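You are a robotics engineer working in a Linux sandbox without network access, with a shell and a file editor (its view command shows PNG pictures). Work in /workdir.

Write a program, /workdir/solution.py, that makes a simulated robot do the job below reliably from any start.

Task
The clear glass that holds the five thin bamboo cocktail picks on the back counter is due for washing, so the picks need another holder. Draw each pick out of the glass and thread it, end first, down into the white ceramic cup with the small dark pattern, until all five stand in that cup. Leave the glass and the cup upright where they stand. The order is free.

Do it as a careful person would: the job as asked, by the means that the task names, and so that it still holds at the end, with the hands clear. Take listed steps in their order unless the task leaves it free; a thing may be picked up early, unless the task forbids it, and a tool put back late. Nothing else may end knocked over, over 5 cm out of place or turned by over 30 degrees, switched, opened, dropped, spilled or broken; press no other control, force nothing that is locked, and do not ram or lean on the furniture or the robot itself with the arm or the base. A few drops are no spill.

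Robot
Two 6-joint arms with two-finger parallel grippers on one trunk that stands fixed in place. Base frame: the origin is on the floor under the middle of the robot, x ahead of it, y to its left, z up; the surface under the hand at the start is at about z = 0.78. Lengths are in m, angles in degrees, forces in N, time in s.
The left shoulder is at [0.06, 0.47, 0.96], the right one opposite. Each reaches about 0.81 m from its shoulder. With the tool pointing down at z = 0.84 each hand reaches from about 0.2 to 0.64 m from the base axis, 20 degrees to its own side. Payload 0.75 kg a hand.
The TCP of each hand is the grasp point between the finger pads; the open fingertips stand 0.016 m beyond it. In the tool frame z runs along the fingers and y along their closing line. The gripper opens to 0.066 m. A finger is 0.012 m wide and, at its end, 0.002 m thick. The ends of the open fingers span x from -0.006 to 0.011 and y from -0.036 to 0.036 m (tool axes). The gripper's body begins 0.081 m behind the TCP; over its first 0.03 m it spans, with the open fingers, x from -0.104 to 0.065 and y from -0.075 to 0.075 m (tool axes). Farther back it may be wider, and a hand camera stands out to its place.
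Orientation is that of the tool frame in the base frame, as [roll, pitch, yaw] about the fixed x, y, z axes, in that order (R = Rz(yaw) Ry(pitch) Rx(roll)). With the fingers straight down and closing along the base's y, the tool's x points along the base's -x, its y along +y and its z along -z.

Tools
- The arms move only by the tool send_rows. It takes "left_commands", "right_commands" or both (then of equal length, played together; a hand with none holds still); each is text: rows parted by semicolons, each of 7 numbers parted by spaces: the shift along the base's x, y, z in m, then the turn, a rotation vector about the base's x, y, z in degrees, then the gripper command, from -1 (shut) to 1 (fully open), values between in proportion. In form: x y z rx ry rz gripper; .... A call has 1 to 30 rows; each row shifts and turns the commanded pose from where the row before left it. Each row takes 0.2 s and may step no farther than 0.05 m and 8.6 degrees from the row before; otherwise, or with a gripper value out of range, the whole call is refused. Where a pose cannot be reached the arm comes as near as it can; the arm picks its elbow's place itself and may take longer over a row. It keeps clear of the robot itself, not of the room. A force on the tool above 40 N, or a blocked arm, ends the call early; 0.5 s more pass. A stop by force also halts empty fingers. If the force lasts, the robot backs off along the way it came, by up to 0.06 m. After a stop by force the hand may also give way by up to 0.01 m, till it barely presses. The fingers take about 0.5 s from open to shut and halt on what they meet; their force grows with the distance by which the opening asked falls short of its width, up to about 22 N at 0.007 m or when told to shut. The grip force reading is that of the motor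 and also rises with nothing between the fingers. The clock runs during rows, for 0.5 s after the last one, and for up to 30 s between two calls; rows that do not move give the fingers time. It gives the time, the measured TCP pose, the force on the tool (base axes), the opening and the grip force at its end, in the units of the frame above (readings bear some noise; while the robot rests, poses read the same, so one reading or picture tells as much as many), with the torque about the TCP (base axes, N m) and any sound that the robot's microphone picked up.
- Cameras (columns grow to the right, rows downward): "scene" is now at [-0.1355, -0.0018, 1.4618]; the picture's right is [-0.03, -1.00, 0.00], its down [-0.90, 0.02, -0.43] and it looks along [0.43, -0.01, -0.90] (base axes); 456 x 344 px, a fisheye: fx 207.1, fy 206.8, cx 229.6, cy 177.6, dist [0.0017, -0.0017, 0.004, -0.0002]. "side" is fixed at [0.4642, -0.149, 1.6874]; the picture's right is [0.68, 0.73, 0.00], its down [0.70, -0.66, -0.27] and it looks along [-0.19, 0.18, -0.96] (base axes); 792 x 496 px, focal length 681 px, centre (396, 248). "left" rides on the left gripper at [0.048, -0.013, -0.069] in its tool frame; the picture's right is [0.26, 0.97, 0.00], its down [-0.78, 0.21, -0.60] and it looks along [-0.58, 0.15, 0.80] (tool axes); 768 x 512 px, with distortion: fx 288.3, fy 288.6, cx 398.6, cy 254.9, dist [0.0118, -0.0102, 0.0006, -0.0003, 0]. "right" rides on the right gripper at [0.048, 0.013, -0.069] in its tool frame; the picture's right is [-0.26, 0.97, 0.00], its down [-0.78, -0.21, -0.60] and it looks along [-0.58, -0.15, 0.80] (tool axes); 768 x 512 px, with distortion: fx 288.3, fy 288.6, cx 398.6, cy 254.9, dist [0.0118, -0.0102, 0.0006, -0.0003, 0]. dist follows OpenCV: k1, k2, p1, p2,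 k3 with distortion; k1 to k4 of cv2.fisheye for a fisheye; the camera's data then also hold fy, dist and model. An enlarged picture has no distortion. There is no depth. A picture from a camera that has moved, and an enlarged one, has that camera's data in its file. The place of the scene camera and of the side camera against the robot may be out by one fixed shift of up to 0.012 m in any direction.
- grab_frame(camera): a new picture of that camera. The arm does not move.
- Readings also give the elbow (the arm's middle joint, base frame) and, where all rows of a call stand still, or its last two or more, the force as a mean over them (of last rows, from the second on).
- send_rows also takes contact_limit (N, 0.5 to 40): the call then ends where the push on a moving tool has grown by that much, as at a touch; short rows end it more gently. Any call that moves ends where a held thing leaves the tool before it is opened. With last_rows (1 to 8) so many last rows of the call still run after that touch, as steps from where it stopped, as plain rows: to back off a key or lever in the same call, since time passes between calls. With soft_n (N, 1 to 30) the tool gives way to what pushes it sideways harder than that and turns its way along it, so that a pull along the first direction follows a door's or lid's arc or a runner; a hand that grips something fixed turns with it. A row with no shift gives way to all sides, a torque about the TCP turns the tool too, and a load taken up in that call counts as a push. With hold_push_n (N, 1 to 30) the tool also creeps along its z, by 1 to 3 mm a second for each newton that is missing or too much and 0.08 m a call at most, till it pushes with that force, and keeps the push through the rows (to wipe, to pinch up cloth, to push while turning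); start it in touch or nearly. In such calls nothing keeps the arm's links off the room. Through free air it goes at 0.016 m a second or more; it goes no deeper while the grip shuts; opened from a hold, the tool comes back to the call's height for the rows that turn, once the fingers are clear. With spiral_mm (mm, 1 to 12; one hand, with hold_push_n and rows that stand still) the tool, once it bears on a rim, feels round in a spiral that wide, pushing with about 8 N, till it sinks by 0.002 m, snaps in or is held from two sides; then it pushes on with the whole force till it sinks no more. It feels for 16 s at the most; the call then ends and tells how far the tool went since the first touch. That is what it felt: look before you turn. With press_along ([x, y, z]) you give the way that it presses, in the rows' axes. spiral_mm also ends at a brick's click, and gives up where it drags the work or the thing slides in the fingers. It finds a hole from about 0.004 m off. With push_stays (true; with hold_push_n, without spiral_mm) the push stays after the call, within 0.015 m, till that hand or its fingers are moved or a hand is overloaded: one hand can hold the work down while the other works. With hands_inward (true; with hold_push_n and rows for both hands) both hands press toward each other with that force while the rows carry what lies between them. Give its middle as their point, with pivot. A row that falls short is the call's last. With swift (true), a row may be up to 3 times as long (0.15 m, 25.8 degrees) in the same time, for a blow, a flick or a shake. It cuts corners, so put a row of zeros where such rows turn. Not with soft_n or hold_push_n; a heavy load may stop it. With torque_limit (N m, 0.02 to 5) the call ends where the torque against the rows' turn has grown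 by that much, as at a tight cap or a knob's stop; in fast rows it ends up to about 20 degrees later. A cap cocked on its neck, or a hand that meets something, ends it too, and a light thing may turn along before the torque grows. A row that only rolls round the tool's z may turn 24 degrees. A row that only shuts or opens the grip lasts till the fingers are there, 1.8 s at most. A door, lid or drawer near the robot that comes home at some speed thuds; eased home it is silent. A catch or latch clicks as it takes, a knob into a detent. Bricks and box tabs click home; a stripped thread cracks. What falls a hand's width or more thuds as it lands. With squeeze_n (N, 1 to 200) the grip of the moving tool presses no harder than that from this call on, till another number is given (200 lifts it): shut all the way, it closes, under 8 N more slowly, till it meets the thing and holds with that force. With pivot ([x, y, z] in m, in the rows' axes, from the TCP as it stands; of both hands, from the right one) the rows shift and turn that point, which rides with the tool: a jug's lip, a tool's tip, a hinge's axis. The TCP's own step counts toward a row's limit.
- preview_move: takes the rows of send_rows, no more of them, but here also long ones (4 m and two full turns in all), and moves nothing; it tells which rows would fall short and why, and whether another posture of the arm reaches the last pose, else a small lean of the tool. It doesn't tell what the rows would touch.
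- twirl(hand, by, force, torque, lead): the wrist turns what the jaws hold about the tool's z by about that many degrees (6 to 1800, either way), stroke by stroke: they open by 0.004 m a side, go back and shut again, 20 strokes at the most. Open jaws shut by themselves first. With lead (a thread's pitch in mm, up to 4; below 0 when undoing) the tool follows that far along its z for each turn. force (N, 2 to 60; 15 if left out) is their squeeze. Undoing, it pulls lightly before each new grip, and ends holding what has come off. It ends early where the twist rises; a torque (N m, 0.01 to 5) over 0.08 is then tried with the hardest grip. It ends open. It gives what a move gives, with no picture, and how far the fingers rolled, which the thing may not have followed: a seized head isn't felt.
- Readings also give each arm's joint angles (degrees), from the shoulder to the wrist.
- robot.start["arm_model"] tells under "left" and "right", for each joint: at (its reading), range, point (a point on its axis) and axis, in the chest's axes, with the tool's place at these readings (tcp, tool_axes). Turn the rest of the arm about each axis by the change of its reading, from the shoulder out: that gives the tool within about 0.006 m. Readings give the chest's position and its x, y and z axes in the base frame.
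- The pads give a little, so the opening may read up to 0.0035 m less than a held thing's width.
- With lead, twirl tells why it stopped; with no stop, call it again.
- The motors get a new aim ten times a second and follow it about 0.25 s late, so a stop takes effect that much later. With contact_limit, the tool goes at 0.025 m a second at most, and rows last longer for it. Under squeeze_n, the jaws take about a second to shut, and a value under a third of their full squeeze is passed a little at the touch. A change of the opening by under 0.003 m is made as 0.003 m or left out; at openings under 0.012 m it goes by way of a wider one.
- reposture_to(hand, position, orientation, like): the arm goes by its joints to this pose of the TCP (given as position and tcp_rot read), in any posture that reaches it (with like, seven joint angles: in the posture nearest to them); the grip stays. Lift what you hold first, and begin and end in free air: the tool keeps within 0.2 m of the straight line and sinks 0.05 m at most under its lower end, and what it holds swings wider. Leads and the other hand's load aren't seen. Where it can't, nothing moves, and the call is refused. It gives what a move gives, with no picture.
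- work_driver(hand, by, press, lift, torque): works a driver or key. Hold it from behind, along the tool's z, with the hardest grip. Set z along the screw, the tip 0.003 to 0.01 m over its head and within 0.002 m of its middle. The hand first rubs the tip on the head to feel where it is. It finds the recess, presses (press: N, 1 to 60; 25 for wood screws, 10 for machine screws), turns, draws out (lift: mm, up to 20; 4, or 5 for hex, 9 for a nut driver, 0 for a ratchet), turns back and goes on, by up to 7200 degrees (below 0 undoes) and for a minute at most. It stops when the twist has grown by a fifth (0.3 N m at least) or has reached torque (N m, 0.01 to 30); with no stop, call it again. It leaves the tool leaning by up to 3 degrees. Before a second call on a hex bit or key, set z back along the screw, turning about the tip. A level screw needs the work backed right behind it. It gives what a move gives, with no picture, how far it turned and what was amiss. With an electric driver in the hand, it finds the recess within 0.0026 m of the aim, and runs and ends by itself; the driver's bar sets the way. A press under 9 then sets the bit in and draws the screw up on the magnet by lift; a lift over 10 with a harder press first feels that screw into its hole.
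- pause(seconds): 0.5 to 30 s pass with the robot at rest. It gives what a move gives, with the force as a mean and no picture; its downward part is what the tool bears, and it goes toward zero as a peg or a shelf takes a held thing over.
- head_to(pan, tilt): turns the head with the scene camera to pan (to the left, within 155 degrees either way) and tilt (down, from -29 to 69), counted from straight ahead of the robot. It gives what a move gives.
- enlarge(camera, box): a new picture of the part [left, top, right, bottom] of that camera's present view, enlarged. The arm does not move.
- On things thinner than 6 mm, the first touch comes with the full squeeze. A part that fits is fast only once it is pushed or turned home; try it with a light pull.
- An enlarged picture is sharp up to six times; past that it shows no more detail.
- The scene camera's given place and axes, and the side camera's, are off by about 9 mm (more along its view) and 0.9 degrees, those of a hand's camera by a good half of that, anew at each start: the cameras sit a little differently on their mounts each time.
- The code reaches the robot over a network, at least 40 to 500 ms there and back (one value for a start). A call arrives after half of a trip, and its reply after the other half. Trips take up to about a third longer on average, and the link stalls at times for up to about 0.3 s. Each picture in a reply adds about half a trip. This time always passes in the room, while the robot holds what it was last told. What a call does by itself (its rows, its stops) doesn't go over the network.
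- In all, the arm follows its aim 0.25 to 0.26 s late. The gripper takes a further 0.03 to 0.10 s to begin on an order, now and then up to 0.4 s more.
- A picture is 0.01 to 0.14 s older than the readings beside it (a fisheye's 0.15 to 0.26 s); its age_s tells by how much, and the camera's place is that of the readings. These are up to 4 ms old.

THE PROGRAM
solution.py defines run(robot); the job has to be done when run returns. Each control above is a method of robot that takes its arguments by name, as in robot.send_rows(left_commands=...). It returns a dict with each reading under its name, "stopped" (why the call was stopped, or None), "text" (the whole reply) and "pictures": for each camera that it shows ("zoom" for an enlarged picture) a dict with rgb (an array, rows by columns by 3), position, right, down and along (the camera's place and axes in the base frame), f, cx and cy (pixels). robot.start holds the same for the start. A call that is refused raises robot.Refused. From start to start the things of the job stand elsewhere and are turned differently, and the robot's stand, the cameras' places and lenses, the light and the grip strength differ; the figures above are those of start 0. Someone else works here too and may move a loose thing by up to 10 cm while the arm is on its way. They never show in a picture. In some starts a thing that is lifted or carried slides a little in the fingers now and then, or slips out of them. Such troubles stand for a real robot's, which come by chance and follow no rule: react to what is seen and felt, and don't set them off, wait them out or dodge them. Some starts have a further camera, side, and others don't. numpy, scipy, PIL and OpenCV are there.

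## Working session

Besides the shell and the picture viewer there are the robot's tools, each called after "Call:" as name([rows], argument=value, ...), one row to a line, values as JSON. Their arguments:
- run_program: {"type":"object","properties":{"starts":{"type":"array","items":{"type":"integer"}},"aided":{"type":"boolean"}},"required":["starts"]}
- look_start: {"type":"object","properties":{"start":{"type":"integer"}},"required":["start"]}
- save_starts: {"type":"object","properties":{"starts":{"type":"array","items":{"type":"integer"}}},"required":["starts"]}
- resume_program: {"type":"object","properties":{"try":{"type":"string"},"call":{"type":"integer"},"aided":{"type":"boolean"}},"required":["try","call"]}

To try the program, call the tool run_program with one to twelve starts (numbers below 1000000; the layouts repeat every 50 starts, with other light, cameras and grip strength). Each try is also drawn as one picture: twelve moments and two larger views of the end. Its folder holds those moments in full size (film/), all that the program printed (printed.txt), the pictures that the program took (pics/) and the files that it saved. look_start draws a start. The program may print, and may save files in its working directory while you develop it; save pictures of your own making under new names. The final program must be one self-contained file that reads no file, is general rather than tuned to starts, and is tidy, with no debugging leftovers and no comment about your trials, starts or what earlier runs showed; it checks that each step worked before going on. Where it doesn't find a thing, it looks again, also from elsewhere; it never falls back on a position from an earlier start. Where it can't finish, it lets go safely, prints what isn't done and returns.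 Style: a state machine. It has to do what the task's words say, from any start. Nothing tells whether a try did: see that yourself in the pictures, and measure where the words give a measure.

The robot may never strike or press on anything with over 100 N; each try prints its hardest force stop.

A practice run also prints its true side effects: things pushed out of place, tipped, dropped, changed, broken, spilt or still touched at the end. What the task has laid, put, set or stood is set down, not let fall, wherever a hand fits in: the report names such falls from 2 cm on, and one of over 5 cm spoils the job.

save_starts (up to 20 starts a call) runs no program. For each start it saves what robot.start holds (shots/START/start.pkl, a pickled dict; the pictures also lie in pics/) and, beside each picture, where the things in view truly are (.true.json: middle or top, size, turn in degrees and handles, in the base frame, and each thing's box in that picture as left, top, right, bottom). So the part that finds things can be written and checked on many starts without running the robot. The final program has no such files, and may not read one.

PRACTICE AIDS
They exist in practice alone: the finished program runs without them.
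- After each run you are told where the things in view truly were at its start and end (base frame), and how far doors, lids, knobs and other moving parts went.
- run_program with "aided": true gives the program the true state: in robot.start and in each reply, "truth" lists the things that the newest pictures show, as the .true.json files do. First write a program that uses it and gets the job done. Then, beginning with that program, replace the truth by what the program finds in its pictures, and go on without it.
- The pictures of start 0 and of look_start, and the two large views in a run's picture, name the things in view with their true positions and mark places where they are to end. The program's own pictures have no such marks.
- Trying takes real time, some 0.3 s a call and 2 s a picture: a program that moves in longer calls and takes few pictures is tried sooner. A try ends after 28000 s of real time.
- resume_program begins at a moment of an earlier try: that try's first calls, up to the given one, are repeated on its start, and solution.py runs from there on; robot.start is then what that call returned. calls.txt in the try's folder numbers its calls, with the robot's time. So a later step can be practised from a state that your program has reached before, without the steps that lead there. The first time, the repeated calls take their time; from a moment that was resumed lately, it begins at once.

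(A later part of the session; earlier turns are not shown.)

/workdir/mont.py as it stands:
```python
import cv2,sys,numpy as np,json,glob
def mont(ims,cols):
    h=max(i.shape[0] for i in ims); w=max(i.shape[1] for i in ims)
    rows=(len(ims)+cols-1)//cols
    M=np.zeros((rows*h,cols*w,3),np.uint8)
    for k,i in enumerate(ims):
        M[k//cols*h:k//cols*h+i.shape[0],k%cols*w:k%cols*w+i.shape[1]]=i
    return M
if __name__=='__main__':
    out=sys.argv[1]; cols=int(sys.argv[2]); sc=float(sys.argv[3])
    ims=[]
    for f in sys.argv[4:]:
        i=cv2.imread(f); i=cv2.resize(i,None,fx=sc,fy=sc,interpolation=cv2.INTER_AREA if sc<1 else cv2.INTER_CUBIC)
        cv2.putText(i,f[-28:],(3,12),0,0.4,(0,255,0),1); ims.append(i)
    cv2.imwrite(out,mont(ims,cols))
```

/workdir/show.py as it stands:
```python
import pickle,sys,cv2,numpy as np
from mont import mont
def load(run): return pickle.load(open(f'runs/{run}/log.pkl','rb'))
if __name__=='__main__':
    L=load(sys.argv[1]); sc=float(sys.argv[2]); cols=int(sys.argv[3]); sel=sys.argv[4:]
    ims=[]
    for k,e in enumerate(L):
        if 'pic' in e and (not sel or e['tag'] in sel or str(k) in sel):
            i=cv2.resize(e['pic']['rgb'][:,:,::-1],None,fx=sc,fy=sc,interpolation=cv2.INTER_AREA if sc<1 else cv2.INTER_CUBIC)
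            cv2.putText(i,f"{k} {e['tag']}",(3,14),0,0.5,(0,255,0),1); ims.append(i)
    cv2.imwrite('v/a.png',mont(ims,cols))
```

Call:
run_program(starts=[1,2,3,4,5,15,21,23,25,10], aided=true)

```text
start 1: the program ran to its end; ended at 140 s after 97 calls; force stops 0; side effects: none; picture: runs/007_start1/film.png
truly, at the start (base frame, m): bamboo pick middle [0.449, -0.04, 0.858], turned 116.0 degrees; patterned cup middle [0.406, 0.036, 0.832], turned -89.0 degrees; bamboo pick middle [0.471, -0.04, 0.858], turned 65.0 degrees; bamboo pick middle [0.485, -0.057, 0.858], turned 13.0 degrees; bamboo pick middle [0.48, -0.079, 0.858], turned -38.0 degrees; bamboo pick middle [0.46, -0.089, 0.858], turned -90.0 degrees; garnish jar middle [0.46, -0.268, 0.842], turned 60.0 degrees; water glass middle [0.46, -0.063, 0.833], turned -90.0 degrees; garnish jar middle [0.47, -0.395, 0.837], turned 80.0 degrees; syrup squeeze bottle middle [0.6, -0.332, 0.897], turned -90.0 degrees
truly, at the end (base frame, m): bamboo pick middle [0.447, -0.076, 0.854], turned 108.0 degrees; patterned cup middle [0.406, 0.036, 0.832], turned -89.0 degrees; bamboo pick middle [0.456, -0.077, 0.853], turned 63.0 degrees; bamboo pick middle [0.466, -0.078, 0.851], turned 11.0 degrees; bamboo pick middle [0.388, 0.028, 0.851], turned -42.0 degrees; bamboo pick middle [0.401, 0.03, 0.848], turned -128.0 degrees; garnish jar middle [0.46, -0.268, 0.842], turned 60.0 degrees; garnish jar middle [0.47, -0.395, 0.837], turned 80.0 degrees; rolled towel middle [0.46, 0.45, 0.814], turned -76.0 degrees; garnish jar middle [0.48, -0.474, 0.835], turned -90.0 degrees; chopping board middle [0.47, 0.37, 0.786], turned -89.0 degrees; syrup squeeze bottle middle [0.6, -0.332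, 0.897], turned -90.0 degrees; garnish jar middle [0.472, -0.566, 0.83], turned 120.0 degrees; water glass middle [0.462, -0.066, 0.833], turned -91.0 degrees; garnish jar middle [0.66, -0.474, 0.88], turned 160.0 degrees
['0.0019', '0.0019', '0.0019', '0.0019', '0.0058', '0.0058', '0.0058', '0.0058', '0.0 26', '0.0 25', '0.0 26', '0.0 25', '0.0 25', '0.0 26', '0.0 26', '0.0 25', '0.0 25', '0.0 26', '0.0 25', '0.0 25']

start 2: the program ran to its end; ended at 117 s after 97 calls; force stops 0; side effects: none; picture: runs/007_start2/film.png
truly, at the start (base frame, m): bamboo pick middle [0.349, 0.01, 0.858], turned 116.0 degrees; patterned cup middle [0.352, 0.103, 0.832], turned 175.0 degrees; bamboo pick middle [0.371, 0.01, 0.858], turned 65.0 degrees; bamboo pick middle [0.385, -0.007, 0.858], turned 13.0 degrees; bamboo pick middle [0.38, -0.029, 0.858], turned -38.0 degrees; bamboo pick middle [0.36, -0.039, 0.858], turned -90.0 degrees; garnish jar middle [0.36, -0.218, 0.842], turned 60.0 degrees; water glass middle [0.36, -0.013, 0.833], turned -90.0 degrees; garnish jar middle [0.37, -0.345, 0.837], turned 80.0 degrees; syrup squeeze bottle middle [0.5, -0.282, 0.897], turned -90.0 degrees; chopping board middle [0.37, 0.42, 0.786], turned -89.0 degrees; rocks glass middle [0.59, 0.305, 0.824], turned -90.0 degrees; garnish jar middle [0.38, -0.424, 0.835], turned -90.0 degrees; rolled towel middle [0.36, 0.5, 0.814], turned -76.0 degrees; rocks glass middle [0.59, 0.395, 0.824], turned -90.0 degrees
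truly, at the end (base frame, m): bamboo pick middle [0.355, 0.076, 0.856], turned 126.0 degrees; patterned cup middle [0.35, 0.102, 0.832], turned 175.0 degrees; bamboo pick middle [0.344, 0.091, 0.848], turned 139.0 degrees; bamboo pick middle [0.328, 0.09, 0.855], turned 41.0 degrees; bamboo pick middle [0.335, -0.008, 0.854], turned -127.0 degrees; bamboo pick middle [0.36, -0.001, 0.851], turned -50.0 degrees; garnish jar middle [0.37, -0.345, 0.837], turned 80.0 degrees; garnish jar middle [0.36, -0.218, 0.842], turned 60.0 degrees; garnish jar middle [0.38, -0.424, 0.835], turned -90.0 degrees; syrup squeeze bottle middle [0.5, -0.282, 0.897], turned -90.0 degrees; garnish jar middle [0.372, -0.516, 0.83], turned 120.0 degrees; chopping board middle [0.37, 0.42, 0.786], turned -89.0 degrees; rolled towel middle [0.36, 0.5, 0.814], turned -76.0 degrees; garnish jar middle [0.56, -0.424, 0.88], turned 160.0 degrees; rocks glass middle [0.59, 0.305, 0.824], turned -90.0 degrees; rocks glass middle [0.59, 0.395, 0.824], turned -90.0 degrees
['0.0017', '0.0017', '0.0017', '0.0017', '0.0 32', '0.0 32', '0.0 32', '0.0 32', '0.0 24', '0.0 24', '0.0 25', '0.0 24', '0.0 25', '0.0 24', '0.0 25', '0.0 24', '0.0058', '0.0058', '0.0058', '0.0058']

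start 3: the program ran to its end; ended at 117 s after 95 calls; force stops 0; side effects: none; picture: runs/007_start3/film.png
truly, at the start (base frame, m): bamboo pick middle [0.349, 0.01, 0.858], turned 116.0 degrees; patterned cup middle [0.277, 0.109, 0.832], turned -88.0 degrees; bamboo pick middle [0.371, 0.01, 0.858], turned 65.0 degrees; bamboo pick middle [0.385, -0.007, 0.858], turned 13.0 degrees; bamboo pick middle [0.38, -0.029, 0.858], turned -38.0 degrees; bamboo pick middle [0.36, -0.039, 0.858], turned -90.0 degrees; garnish jar middle [0.36, -0.218, 0.842], turned 60.0 degrees; water glass middle [0.36, -0.013, 0.833], turned -90.0 degrees; garnish jar middle [0.37, -0.345, 0.837], turned 80.0 degrees; syrup squeeze bottle middle [0.5, -0.282, 0.897], turned -90.0 degrees; garnish jar middle [0.38, -0.424, 0.835], turned -90.0 degrees
truly, at the end (base frame, m): bamboo pick middle [0.266, 0.092, 0.852], turned 130.0 degrees; patterned cup middle [0.277, 0.109, 0.832], turned -88.0 degrees; bamboo pick middle [0.306, 0.118, 0.857], turned 117.0 degrees; bamboo pick middle [0.374, 0.008, 0.854], turned 6.0 degrees; bamboo pick middle [0.39, -0.011, 0.85], turned -64.0 degrees; bamboo pick middle [0.383, -0.023, 0.852], turned 153.0 degrees; garnish jar middle [0.37, -0.345, 0.837], turned 80.0 degrees; garnish jar middle [0.36, -0.218, 0.842], turned 60.0 degrees; garnish jar middle [0.38, -0.424, 0.835], turned -90.0 degrees; syrup squeeze bottle middle [0.5, -0.282, 0.897], turned -90.0 degrees; chopping board middle [0.37, 0.42, 0.786], turned -89.0 degrees; rolled towel middle [0.36, 0.5, 0.814], turned -76.0 degrees; garnish jar middle [0.372, -0.516, 0.83], turned 120.0 degrees; garnish jar middle [0.56, -0.424, 0.88], turned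 160.0 degrees; rocks glass middle [0.59, 0.305, 0.824], turned -90.0 degrees; rocks glass middle [0.59, 0.395, 0.824], turned -90.0 degrees
['0.002 ', '0.002 ', '0.002 ', '0.002 ', '0.0025', '0.002 ', '0.002 ', '0.002 ', '0.0 15', '0.0 16', '0.0 16', '0.0 16', '0.0 16', '0.0 16', '0.0 16', '0.0 16', '0.0 16', '0.0 16', '0.0 16', '0.0 17']

start 4: the program ran to its end; ended at 109 s after 99 calls; force stops 0; side effects: pick glass was pushed out of place; picture: runs/007_start4/film.png
truly, at the start (base frame, m): bamboo pick middle [0.399, 0.01, 0.858], turned 116.0 degrees; patterned cup middle [0.446, 0.092, 0.832], turned -112.0 degrees; bamboo pick middle [0.421, 0.01, 0.858], turned 65.0 degrees; bamboo pick middle [0.435, -0.007, 0.858], turned 13.0 degrees; bamboo pick middle [0.43, -0.029, 0.858], turned -38.0 degrees; bamboo pick middle [0.41, -0.039, 0.858], turned -90.0 degrees; garnish jar middle [0.41, -0.218, 0.842], turned 60.0 degrees; water glass middle [0.41, -0.013, 0.833], turned -90.0 degrees; garnish jar middle [0.42, -0.345, 0.837], turned 80.0 degrees; syrup squeeze bottle middle [0.55, -0.282, 0.897], turned -90.0 degrees; chopping board middle [0.42, 0.42, 0.786], turned -89.0 degrees; rocks glass middle [0.64, 0.305, 0.824], turned -90.0 degrees; rolled towel middle [0.41, 0.5, 0.814], turned -76.0 degrees; garnish jar middle [0.43, -0.424, 0.835], turned -90.0 degrees
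truly, at the end (base frame, m): bamboo pick middle [0.467, 0.076, 0.856], turned 137.0 degrees; patterned cup middle [0.446, 0.092, 0.832], turned -112.0 degrees; bamboo pick middle [0.474, 0.091, 0.856], turned 72.0 degrees; bamboo pick middle [0.299, -0.071, 0.85], turned -169.0 degrees; bamboo pick middle [0.289, -0.07, 0.853], turned 170.0 degrees; bamboo pick middle [0.303, -0.077, 0.85], turned -27.0 degrees; garnish jar middle [0.42, -0.345, 0.837], turned 80.0 degrees; garnish jar middle [0.41, -0.218, 0.842], turned 60.0 degrees; garnish jar middle [0.43, -0.424, 0.835], turned -90.0 degrees; syrup squeeze bottle middle [0.55, -0.282, 0.897], turned -90.0 degrees; garnish jar middle [0.422, -0.516, 0.83], turned 120.0 degrees; chopping board middle [0.42, 0.42, 0.786], turned -89.0 degrees; rolled towel middle [0.41, 0.5, 0.814], turned -76.0 degrees; water glass middle [0.295, -0.083, 0.833], turned -131.0 degrees; garnish jar middle [0.61, -0.424, 0.88], turned 160.0 degrees; garnish jar middle [0.41, -0.634, 0.822], turned 140.0 degrees
['0.0018', '0.0018', '0.0018', '0.0018', '0.0061', '0.0061', '0.0061', '0.0061', '0.0 25', '0.0 25', '0.0 24', '0.0 25', '0.0 25', '0.0 25', '0.0 25', '0.0 25', '0.0 26', '0.0 26', '0.0 26', '0.0 26']

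start 5: the program ran to its end; ended at 106 s after 98 calls; force stops 0; side effects: none; picture: runs/007_start5/film.png
truly, at the start (base frame, m): bamboo pick middle [0.349, -0.04, 0.858], turned 116.0 degrees; patterned cup middle [0.392, 0.046, 0.832], turned -81.0 degrees; bamboo pick middle [0.371, -0.04, 0.858], turned 65.0 degrees; bamboo pick middle [0.385, -0.057, 0.858], turned 13.0 degrees; bamboo pick middle [0.38, -0.079, 0.858], turned -38.0 degrees; bamboo pick middle [0.36, -0.089, 0.858], turned -90.0 degrees; garnish jar middle [0.36, -0.268, 0.842], turned 60.0 degrees; water glass middle [0.36, -0.063, 0.833], turned -90.0 degrees; syrup squeeze bottle middle [0.5, -0.332, 0.897], turned -90.0 degrees; garnish jar middle [0.37, -0.395, 0.837], turned 80.0 degrees; garnish jar middle [0.38, -0.474, 0.835], turned -90.0 degrees; herb liqueur bottle middle [0.7, -0.161, 0.888], turned -103.0 degrees; garnish jar middle [0.56, -0.474, 0.88], turned 160.0 degrees; rocks glass middle [0.59, 0.255, 0.824], turned -90.0 degrees
truly, at the end (base frame, m): bamboo pick middle [0.375, -0.088, 0.852], turned 124.0 degrees; patterned cup middle [0.392, 0.045, 0.832], turned -83.0 degrees; bamboo pick middle [0.385, 0.049, 0.845], turned 89.0 degrees; bamboo pick middle [0.383, 0.038, 0.847], turned 106.0 degrees; bamboo pick middle [0.386, -0.1, 0.857], turned -42.0 degrees; bamboo pick middle [0.389, 0.032, 0.847], turned -77.0 degrees; garnish jar middle [0.36, -0.268, 0.842], turned 60.0 degrees; garnish jar middle [0.37, -0.395, 0.837], turned 80.0 degrees; syrup squeeze bottle middle [0.5, -0.332, 0.897], turned -90.0 degrees; garnish jar middle [0.38, -0.474, 0.835], turned -90.0 degrees; rolled towel middle [0.36, 0.45, 0.814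], turned -76.0 degrees; chopping board middle [0.37, 0.37, 0.786], turned -89.0 degrees; garnish jar middle [0.372, -0.566, 0.83], turned 120.0 degrees; garnish jar middle [0.56, -0.474, 0.88], turned 160.0 degrees; water glass middle [0.378, -0.077, 0.833], turned -96.0 degrees; rocks glass middle [0.59, 0.345, 0.824], turned -90.0 degrees
['0.0019', '0.0019', '0.0019', '0.0019', '0.0027', '0.0023', '0.0023', '0.0023', '0.0 22', '0.0 22', '0.0 22', '0.0 23', '0.0 23', '0.0 24', '0.0 24', '0.0 24', '0.0 23', '0.0 24', '0.0 24', '0.0 23']

start 15: the program ran to its end; ended at 106 s after 96 calls; force stops 0; side effects: none; picture: runs/007_start15/film.png
truly, at the start (base frame, m): bamboo pick middle [0.349, -0.09, 0.858], turned 116.0 degrees; patterned cup middle [0.266, -0.089, 0.832], turned -82.0 degrees; bamboo pick middle [0.371, -0.09, 0.858], turned 65.0 degrees; bamboo pick middle [0.385, -0.107, 0.858], turned 13.0 degrees; bamboo pick middle [0.38, -0.129, 0.858], turned -38.0 degrees; bamboo pick middle [0.36, -0.139, 0.858], turned -90.0 degrees; garnish jar middle [0.36, -0.318, 0.842], turned 60.0 degrees; syrup squeeze bottle middle [0.5, -0.382, 0.897], turned -90.0 degrees; garnish jar middle [0.37, -0.445, 0.837], turned 80.0 degrees; rolled towel middle [0.36, 0.4, 0.814], turned -76.0 degrees; rocks glass middle [0.59, 0.475, 0.824], turned -90.0 degrees; garnish jar middle [0.38, -0.524, 0.835], turned -90.0 degrees; jigger middle [0.53, 0.58, 0.83], turned -90.0 degrees; rocks glass middle [0.59, 0.385, 0.824], turned -90.0 degrees; garnish jar middle [0.56, -0.524, 0.88], turned 160.0 degrees; chopping board middle [0.37, 0.32, 0.786], turned -89.0 degrees
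truly, at the end (base frame, m): bamboo pick middle [0.289, -0.08, 0.854], turned 123.0 degrees; patterned cup middle [0.266, -0.089, 0.832], turned -82.0 degrees; bamboo pick middle [0.237, -0.085, 0.857], turned 62.0 degrees; bamboo pick middle [0.238, -0.09, 0.857], turned 57.0 degrees; bamboo pick middle [0.256, -0.064, 0.857], turned -25.0 degrees; bamboo pick middle [0.275, -0.066, 0.856], turned -120.0 degrees; garnish jar middle [0.36, -0.318, 0.842], turned 60.0 degrees; garnish jar middle [0.37, -0.445, 0.837], turned 80.0 degrees; rolled towel middle [0.36, 0.4, 0.814], turned -76.0 degrees; syrup squeeze bottle middle [0.5, -0.382, 0.897], turned -90.0 degrees; chopping board middle [0.37, 0.32, 0.786], turned -89.0 degrees; garnish jar middle [0.38, -0.524, 0.835], turned -90.0 degrees; water glass middle [0.369, -0.114, 0.833], turned -92.0 degrees; garnish jar middle [0.56, -0.524, 0.88], turned 160.0 degrees; rocks glass middle [0.59, 0.295, 0.824], turned -90.0 degrees; rocks glass middle [0.59, 0.385, 0.824], turned -90.0 degrees
['0.0018', '0.0018', '0.0018', '0.0018', '0.0058', '0.0058', '0.0058', '0.0058', '0.0061', '0.0061', '0.0061', '0.0061', '0.005 ', '0.0047', '0.0047', '0.0047', '0.0 22', '0.0 22', '0.0 22', '0.0 22']

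start 21: the program ran to its end; ended at 101 s after 96 calls; force stops 0; side effects: none; picture: runs/007_start21/film.png
truly, at the start (base frame, m): bamboo pick middle [0.449, -0.09, 0.858], turned 116.0 degrees; patterned cup middle [0.523, -0.011, 0.832], turned 8.0 degrees; bamboo pick middle [0.471, -0.09, 0.858], turned 65.0 degrees; bamboo pick middle [0.485, -0.107, 0.858], turned 13.0 degrees; bamboo pick middle [0.48, -0.129, 0.858], turned -38.0 degrees; bamboo pick middle [0.46, -0.139, 0.858], turned -90.0 degrees; water glass middle [0.46, -0.113, 0.833], turned -90.0 degrees; garnish jar middle [0.46, -0.318, 0.842], turned 60.0 degrees; garnish jar middle [0.47, -0.445, 0.837], turned 80.0 degrees; syrup squeeze bottle middle [0.6, -0.382, 0.897], turned -90.0 degrees; chopping board middle [0.47, 0.32, 0.786], turned -89.0 degrees
truly, at the end (base frame, m): bamboo pick middle [0.463, -0.138, 0.853], turned 116.0 degrees; patterned cup middle [0.524, -0.011, 0.832], turned 8.0 degrees; bamboo pick middle [0.51, -0.008, 0.849], turned 38.0 degrees; bamboo pick middle [0.482, -0.143, 0.855], turned 12.0 degrees; bamboo pick middle [0.472, -0.148, 0.857], turned -45.0 degrees; bamboo pick middle [0.52, -0.015, 0.847], turned -158.0 degrees; garnish jar middle [0.46, -0.318, 0.842], turned 60.0 degrees; garnish jar middle [0.47, -0.445, 0.837], turned 80.0 degrees; rolled towel middle [0.46, 0.4, 0.814], turned -76.0 degrees; chopping board middle [0.47, 0.32, 0.786], turned -89.0 degrees; garnish jar middle [0.48, -0.524, 0.835], turned -90.0 degrees; syrup squeeze bottle middle [0.6, -0.382, 0.897], turned -90.0 degrees; water glass middle [0.468, -0.124, 0.833], turned -96.0 degrees; garnish jar middle [0.472, -0.616, 0.83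], turned 120.0 degrees
['0.0022', '0.0022', '0.0022', '0.0022', '0.0032', '0.0022', '0.0022', '0.0022', '0.0 16', '0.0 16', '0.0 16', '0.0 16', '0.0 16', '0.0 15', '0.0 15', '0.0 16', '0.0 16', '0.0 16', '0.0 15', '0.0 16']

start 23: the program ran to its end; ended at 103 s after 96 calls; force stops 0; side effects: none; picture: runs/007_start23/film.png
truly, at the start (base frame, m): bamboo pick middle [0.449, 0.01, 0.858], turned 116.0 degrees; patterned cup middle [0.5, 0.088, 0.832], turned -92.0 degrees; bamboo pick middle [0.471, 0.01, 0.858], turned 65.0 degrees; bamboo pick middle [0.485, -0.007, 0.858], turned 13.0 degrees; bamboo pick middle [0.48, -0.029, 0.858], turned -38.0 degrees; bamboo pick middle [0.46, -0.039, 0.858], turned -90.0 degrees; garnish jar middle [0.46, -0.218, 0.842], turned 60.0 degrees; water glass middle [0.46, -0.013, 0.833], turned -90.0 degrees; garnish jar middle [0.47, -0.345, 0.837], turned 80.0 degrees; syrup squeeze bottle middle [0.6, -0.282, 0.897], turned -90.0 degrees; garnish jar middle [0.48, -0.424, 0.835], turned -90.0 degrees; chopping board middle [0.47, 0.42, 0.786], turned -89.0 degrees
truly, at the end (base frame, m): bamboo pick middle [0.509, 0.105, 0.849], turned -151.0 degrees; patterned cup middle [0.5, 0.088, 0.832], turned -91.0 degrees; bamboo pick middle [0.524, 0.088, 0.854], turned 92.0 degrees; bamboo pick middle [0.483, 0.065, 0.856], turned -38.0 degrees; bamboo pick middle [0.472, 0.085, 0.857], turned -38.0 degrees; bamboo pick middle [0.496, 0.11, 0.857], turned -43.0 degrees; garnish jar middle [0.47, -0.345, 0.837], turned 80.0 degrees; garnish jar middle [0.46, -0.218, 0.842], turned 60.0 degrees; garnish jar middle [0.48, -0.424, 0.835], turned -90.0 degrees; chopping board middle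 [0.47, 0.42, 0.786], turned -89.0 degrees; rolled towel middle [0.46, 0.5, 0.814], turned -76.0 degrees; garnish jar middle [0.472, -0.516, 0.83], turned 120.0 degrees; syrup squeeze bottle middle [0.6, -0.282, 0.897], turned -90.0 degrees; garnish jar middle [0.66, -0.424, 0.88], turned 160.0 degrees; garnish jar middle [0.46, -0.634, 0.822], turned 140.0 degrees
['0.0018', '0.0018', '0.0018', '0.0018', '0.0062', '0.0062', '0.0062', '0.0062', '0.0018', '0.0018', '0.0018', '0.0018', '0.0018', '0.0018', '0.0018', '0.0018', '0.0018', '0.0018', '0.0018', '0.0018']

start 25: the program ran to its end; ended at 102 s after 95 calls; force stops 0; side effects: none; picture: runs/007_start25/film.png
truly, at the start (base frame, m): bamboo pick middle [0.449, 0.01, 0.858], turned 116.0 degrees; patterned cup middle [0.491, 0.098, 0.832], turned 101.0 degrees; bamboo pick middle [0.471, 0.01, 0.858], turned 65.0 degrees; bamboo pick middle [0.485, -0.007, 0.858], turned 13.0 degrees; bamboo pick middle [0.48, -0.029, 0.858], turned -38.0 degrees; bamboo pick middle [0.46, -0.039, 0.858], turned -90.0 degrees; garnish jar middle [0.46, -0.218, 0.842], turned 60.0 degrees; water glass middle [0.46, -0.013, 0.833], turned -90.0 degrees; garnish jar middle [0.47, -0.345, 0.837], turned 80.0 degrees; syrup squeeze bottle middle [0.6, -0.282, 0.897], turned -90.0 degrees; garnish jar middle [0.48, -0.424, 0.835], turned -90.0 degrees
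truly, at the end (base frame, m): bamboo pick middle [0.511, 0.079, 0.856], turned 141.0 degrees; patterned cup middle [0.491, 0.098, 0.832], turned 101.0 degrees; bamboo pick middle [0.518, 0.096, 0.855], turned 76.0 degrees; bamboo pick middle [0.493, 0.069, 0.856], turned 15.0 degrees; bamboo pick middle [0.464, 0.097, 0.856], turned -55.0 degrees; bamboo pick middle [0.492, 0.124, 0.856], turned -40.0 degrees; garnish jar middle [0.47, -0.345, 0.837], turned 80.0 degrees; garnish jar middle [0.46, -0.218, 0.842], turned 60.0 degrees; garnish jar middle [0.48, -0.424, 0.835], turned -90.0 degrees; garnish jar middle [0.472, -0.516, 0.83], turned 120.0 degrees; chopping board middle [0.47, 0.42, 0.786], turned -89.0 degrees; rolled towel middle [0.46, 0.5, 0.814], turned -76.0 degrees; syrup squeeze bottle middle [0.6, -0.282, 0.897], turned -90.0 degrees; garnish jar middle [0.66, -0.424, 0.88], turned 160.0 degrees; garnish jar middle [0.46, -0.634, 0.822], turned 140.0 degrees
['0.0019', '0.0019', '0.0019', '0.0019', '0.0065', '0.0065', '0.0065', '0.0065', '0.0065', '0.0061', '0.0061', '0.0061', '0.0019', '0.0019', '0.0019', '0.0019', '0.0019', '0.0019', '0.0019', '0.0019']

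start 10: the program ran to its end; ended at 124 s after 99 calls; force stops 0; side effects: none; picture: runs/007_start10/film.png
truly, at the start (base frame, m): bamboo pick middle [0.399, 0.01, 0.858], turned 116.0 degrees; patterned cup middle [0.312, 0.038, 0.832], turned 87.0 degrees; bamboo pick middle [0.421, 0.01, 0.858], turned 65.0 degrees; bamboo pick middle [0.435, -0.007, 0.858], turned 13.0 degrees; bamboo pick middle [0.43, -0.029, 0.858], turned -38.0 degrees; bamboo pick middle [0.41, -0.039, 0.858], turned -90.0 degrees; garnish jar middle [0.41, -0.218, 0.842], turned 60.0 degrees; water glass middle [0.41, -0.013, 0.833], turned -90.0 degrees; garnish jar middle [0.42, -0.345, 0.837], turned 80.0 degrees; syrup squeeze bottle middle [0.55, -0.282, 0.897], turned -90.0 degrees; garnish jar middle [0.43, -0.424, 0.835], turned -90.0 degrees
truly, at the end (base frame, m): bamboo pick middle [0.432, -0.011, 0.851], turned 82.0 degrees; patterned cup middle [0.313, 0.038, 0.832], turned 86.0 degrees; bamboo pick middle [0.434, -0.02, 0.851], turned 52.0 degrees; bamboo pick middle [0.423, 0.003, 0.855], turned 10.0 degrees; bamboo pick middle [0.309, 0.049, 0.848], turned -137.0 degrees; bamboo pick middle [0.322, 0.036, 0.846], turned -132.0 degrees; garnish jar middle [0.42, -0.345, 0.837], turned 80.0 degrees; garnish jar middle [0.41, -0.218, 0.842], turned 60.0 degrees; garnish jar middle [0.43, -0.424, 0.835], turned -90.0 degrees; syrup squeeze bottle middle [0.55, -0.282, 0.897], turned -90.0 degrees; garnish jar middle [0.422, -0.516, 0.83], turned 120.0 degrees; chopping board middle [0.42, 0.42, 0.786], turned -89.0 degrees; rolled towel middle [0.41, 0.5, 0.814], turned -76.0 degrees; garnish jar middle [0.61, -0.424, 0.88], turned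 160.0 degrees; garnish jar middle [0.41, -0.634, 0.822], turned 140.0 degrees; rocks glass middle [0.64, 0.305, 0.824], turned -90.0 degrees
['0.0019', '0.0019', '0.0019', '0.0019', '0.0057', '0.0057', '0.0057', '0.0057', '0.0 25', '0.0 25', '0.0 26', '0.0 25', '0.0 26', '0.0 25', '0.0 26', '0.0 25', '0.0 26', '0.0 25', '0.0 25', '0.0 25']
```

```bash
cd /workdir; grep -E "^---|^truth|grip w" runs/007_start4/log.txt | cut -c1-230; python3 show.py 007_start4 0.5 4 $(seq 5 28)
```

```text
--- pick 0 yaw 116 misalign -11 lean 20.0
left t 18.5 grip w 0.0018 33.0 F [-13.2, 14.1, 0.4]
truth [([0.395, 0.03, 1.0], 128.0, 5), ([0.423, 0.015, 0.858], 64.0, 8), ([0.429, 0.007, 0.858], 11.0, 9), ([0.432, -0.001, 0.856], -41.0, 16), ([0.408, -0.033, 0.858], -91.0, 8)] [0.446 0.092 0.832]
left t 27.8 grip w 0.0178 0.1 F [-5.0, 5.0, 1.3]
--- pick 1 yaw 64 misalign -65 lean 21.0
left t 35.6 grip w 0.0061 33.1 F [4.6, -5.4, 9.4]
truth [([0.467, 0.076, 0.856], 136.0, 13), ([0.436, 0.032, 1.007], 71.0, 6), ([0.414, 0.019, 0.855], 12.0, 19), ([0.434, 0.002, 0.856], -41.0, 16), ([0.431, -0.006, 0.854], -92.0, 22)] [0.446 0.092 0.832]
left t 44.9 grip w 0.0181 0.1 F [1.9, -2.4, 6.5]
--- pick 2 yaw 13 misalign 64 lean 21.0
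left t 54.6 grip w 0.0 25.0 F [-3.8, 2.1, -7.0]
truth [([0.467, 0.076, 0.856], 136.0, 13), ([0.473, 0.09, 0.856], 73.0, 14), ([0.299, -0.071, 0.85], -169.0, 29), ([0.289, -0.07, 0.853], 170.0, 24), ([0.303, -0.077, 0.85], -27.0, 30)] [0.446 0.092 0.832]
left t 64.0 grip w 0.0179 0.1 F [2.9, -4.0, 5.5]
--- pick 3 yaw -90 misalign -34 lean 20.0
left t 73.5 grip w 0.0 25.5 F [13.1, -22.5, 0.6]
truth [([0.467, 0.076, 0.856], 136.0, 13), ([0.473, 0.09, 0.856], 73.0, 14), ([0.299, -0.071, 0.85], -169.0, 29), ([0.289, -0.07, 0.853], 170.0, 24), ([0.303, -0.077, 0.85], -27.0, 30)] [0.446 0.092 0.832]
left t 83.3 grip w 0.0179 0.1 F [3.0, -3.3, 7.5]
--- pick 4 yaw -39 misalign 15 lean 20.0
left t 93.2 grip w 0.0 26.1 F [3.1, -5.5, -5.1]
truth [([0.467, 0.076, 0.856], 137.0, 13), ([0.474, 0.091, 0.856], 72.0, 14), ([0.299, -0.071, 0.85], -169.0, 29), ([0.289, -0.07, 0.853], 170.0, 24), ([0.303, -0.077, 0.85], -27.0, 30)] [0.446 0.092 0.832]
left t 103.2 grip w 0.0179 0.0 F [1.1, 0.0, 0.2]
```

View /workdir/v/a.png

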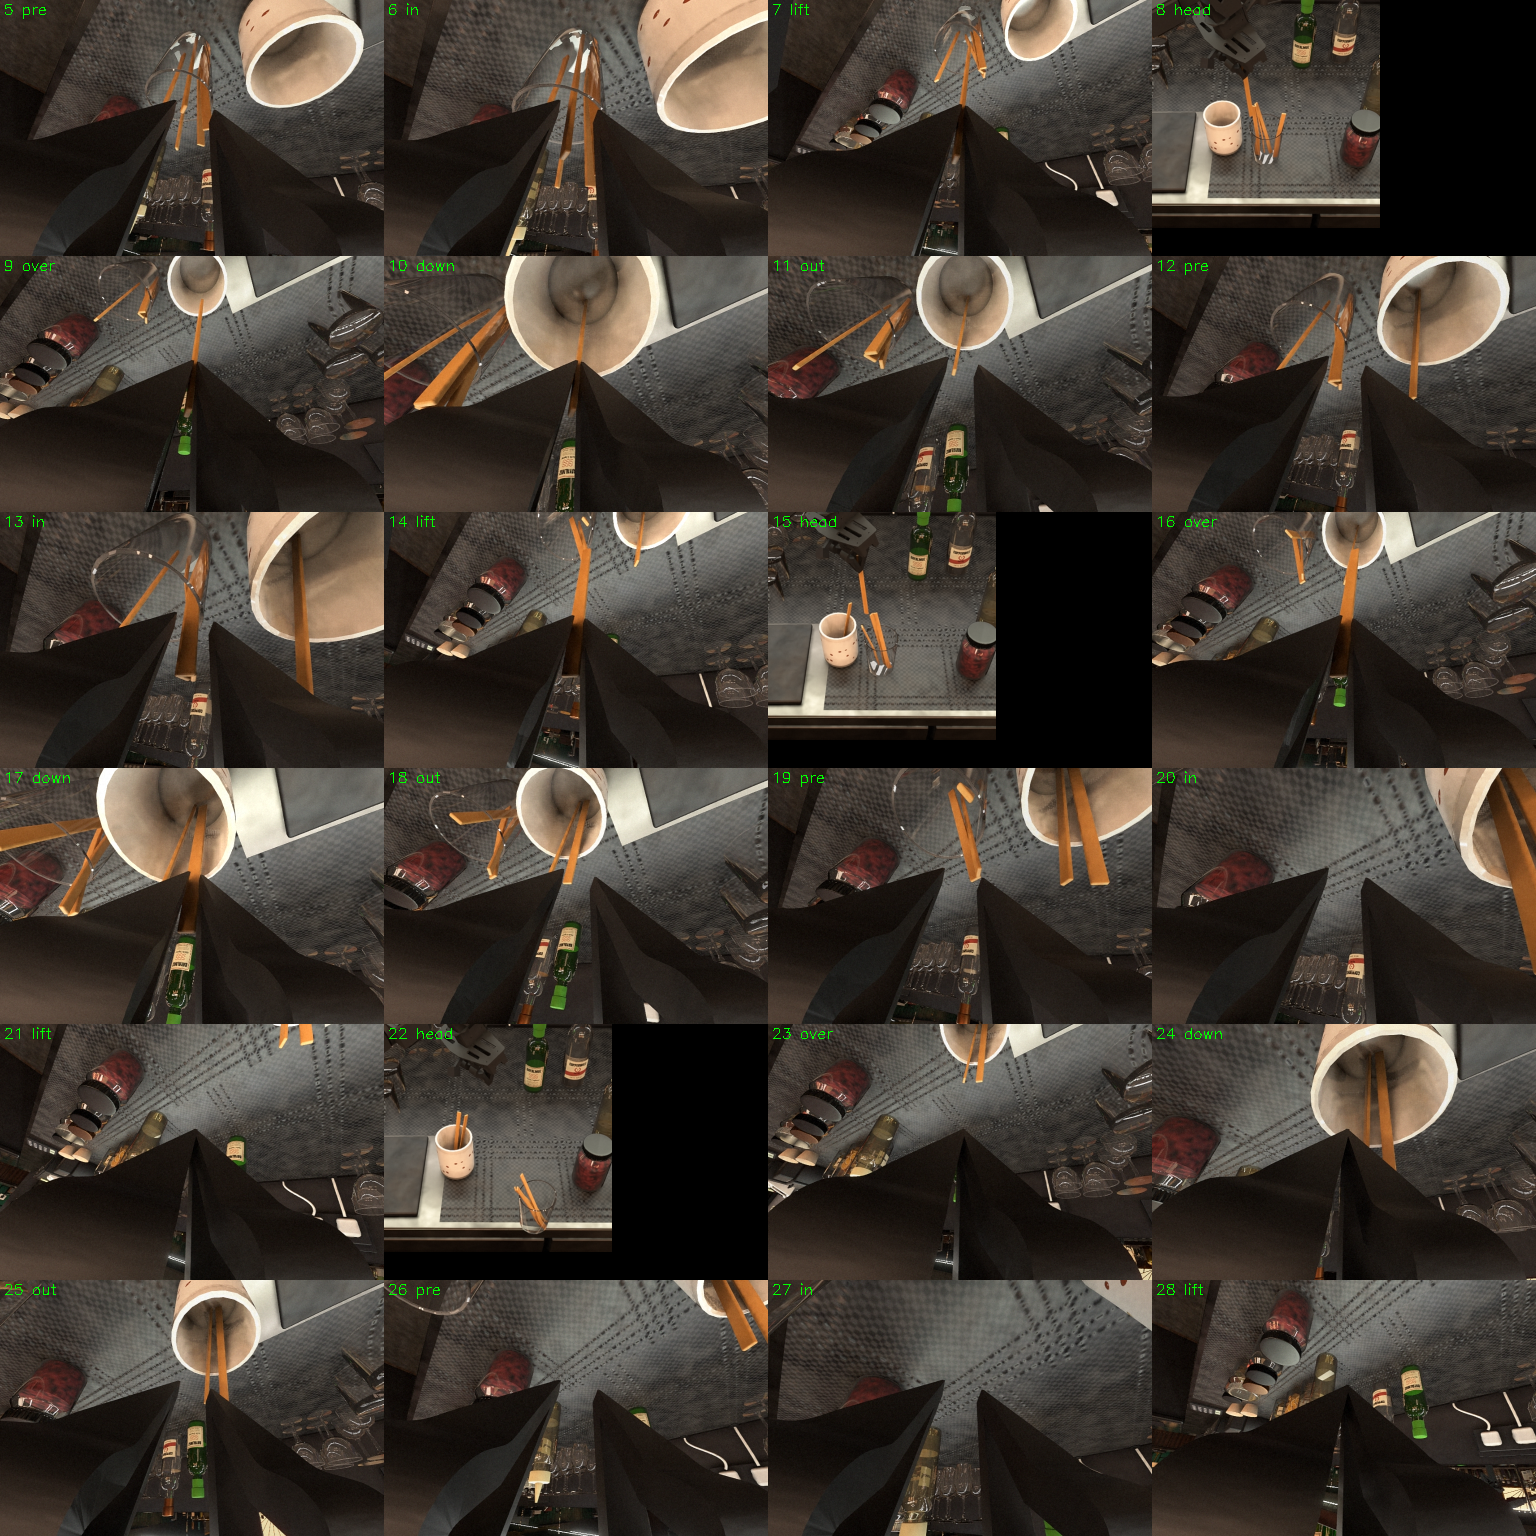

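```bash
cd /workdir; grep -l STOPPED runs/007_*/log.txt; sed -n '/--- pick 2/,/truth/p' runs/007_start4/log.txt | cut -c1-200; ls runs/007_start4/film; sed -n '/--- pick 1/,/truth/p' runs/007_start2/log.txt | cut -c1-220; python3 - <<'E'
from show import *
import numpy as np
for st in (1,2,3,4,5,10,15,21,23,25):
    L=load(f'007_start{st}'); last=None; out=[]
    for k,e in enumerate(L):
        g=[t for t in e['truth'] if t['name']=='water glass']
        if g:
            c=np.array(g[0]['centre'][:2])
            if last is not None and np.linalg.norm(c-last)>0.0015: out.append(f"{k}{e['tag']}:{((c-last)*1000).round().astype(int).tolist()}")
            last=c
    print(st,L[1]['hand'],' '.join(out))
E
```

```text
--- pick 2 yaw 13 misalign 64 lean 21.0
left t 48.4 to [0.431 0.012 0.956] err [0.9 1.6 0.9] rot [ 0.2 -0.3  0.1] sag [-0.3  1.1 -0.1  0.8  0.4 -0.6] F [3.1, -3.0, 6.4] w 0.0221 0.0 str 0.552
left t 50.5 to [ 0.438 -0.004  0.91 ] err [ 8.2 -1.6 32.6] rot [-2.6 -2.9  0. ] sag [-0.6 -0.5 -1.   0.6  0.2 -0.9] F [-10.2, 15.4, 13.4] w 0.0222 0.6 str 0.557
left t 51.7 to [ 0.438 -0.004  0.91 ] err [ -9.3   3.  -21.8] rot [1.5 1.9 0.1] sag [-0.3 -0.   0.8  1.  -0.5 -0.7] F [1.9, -1.8, 3.7] w 0.0221 0.1 str 0.550
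left t 52.9 to [ 0.438 -0.004  0.91 ] err [-1.4 -0.3 -6.1] rot [0.4 0.7 0.1] sag [-0.2  0.5  0.6  1.1 -0.3 -0.6] F [-3.7, 3.9, -7.9] w 0.0221 0.1 str 0.556
left t 54.6 grip w 0.0 25.0 F [-3.8, 2.1, -7.0]
left t 57.5 to [0.448 0.009 1.058] err [ 1.8  0.9 -9.3] rot [1.1 0.8 0.2] sag [-0.3  1.4  0.1  0.9  0.4 -0.5] F [9.8, -12.5, -0.7] w 0.0 25.3 str 0.586
truth [([0.467, 0.076, 0.856], 136.0, 13), ([0.473, 0.09, 0.856], 73.0, 14), ([0.299, -0.071, 0.85], -169.0, 29), ([0.289, -0.07, 0.853], 170.0, 24), ([0.303, -0.077, 0.85], -27.0, 30)] [0.446 0.092 0
00_0s.png
01_13s.png
02_18s.png
03_31s.png
04_45s.png
05_57s.png
06_62s.png
07_74s.png
08_85s.png
09_96s.png
10_101s.png
11_109s.png
--- pick 1 yaw 64 misalign -60 lean 21.0
left t 33.7 to [0.367 0.033 0.96 ] err [-2.7  2.4 -3.4] rot [ 0.2  0.4 -0.7] sag [-0.3  0.5  1.   1.3 -0.3 -1. ] F [0.7, -2.4, 5.4] w 0.0217 0.1 str 0.499
left t 35.9 to [0.372 0.016 0.914] err [2.8 0.2 2.2] rot [-0.1 -0.  -0.1] sag [-0.5  0.6  0.6  1.4 -0.  -1.3] F [-9.3, 14.8, 0.3] w 0.0217 0.0 str 0.504
left t 37.0 to [0.372 0.016 0.914] err [ 0.   0.5 -1.7] rot [ 0.2  0.1 -0.1] sag [-0.6  0.7  0.7  1.4 -0.  -1.4] F [2.1, -2.0, 5.0] w 0.0217 0.1 str 0.502
left t 38.8 grip w 0.0 32.3 F [2.6, -0.8, 6.2]
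left t 41.8 to [0.38  0.034 1.062] err [ 0.8 -4.5 -1.7] rot [ 0.  -0.3  0.7] sag [-0.3  1.2  0.   1.  -0.1 -0.6] F [-11.9, 12.8, -9.6] w 0.0 32.0 str 0.557
truth [([0.361, 0.079, 0.856], 125.0, 13), ([0.373, 0.021, 1.009], 126.0, 9), ([0.383, -0.006, 0.858], 15.0, 8), ([0.379, -0.029, 0.858], -37.0, 7), ([0.359, -0.04, 0.858], -88.0, 8)] [0.352 0.103 0.832]
1 right 14lift:[2, -2]
2 left 7lift:[-2, -1] 35lift:[-3, -1]
3 left 7lift:[1, 3] 14lift:[6, 5] 20in:[8, -3] 34in:[1, -2] 35lift:[1, -2]
4 left 7lift:[-1, 6] 14lift:[1, 3] 20in:[-115, -79]
5 right 7lift:[2, -4] 14lift:[16, -10]
10 right 7lift:[3, -2] 14lift:[5, -4]
15 right 7lift:[0, -2] 14lift:[2, -1] 21lift:[-1, 2] 28lift:[8, 0]
21 right 14lift:[8, -10]
23 left 14lift:[1, 2] 35lift:[3, -3]
25 left 
```

```bash
cd /workdir; python3 - <<'E'
from show import *
ims=[]
for st,k in ((1,1),(2,13),(3,19),(4,17),(5,19),(10,2),(15,38),(21,12),(23,40),(25,40)):
    L=load(f'007_start{st}'); rgb=L[k]['pic']['rgb'][:340,130:630]
    f=cv2.GaussianBlur(rgb.astype(np.float32),(0,0),0.7)
    r,g,b=f[...,0],f[...,1],f[...,2]
    s=np.minimum((g-b)/(g+b+20),2.0*(r-g)/(r+g+20))
    v=cv2.applyColorMap(np.clip(s/0.4*255,0,255).astype(np.uint8),cv2.COLORMAP_TURBO)
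    ims+= [cv2.resize(rgb[:,:,::-1],None,fx=0.8,fy=0.8,interpolation=cv2.INTER_AREA),cv2.resize(v,None,fx=0.8,fy=0.8,interpolation=cv2.INTER_AREA)]
cv2.imwrite('v/a.png',mont(ims,4))
E
```

```text
(no output)
```

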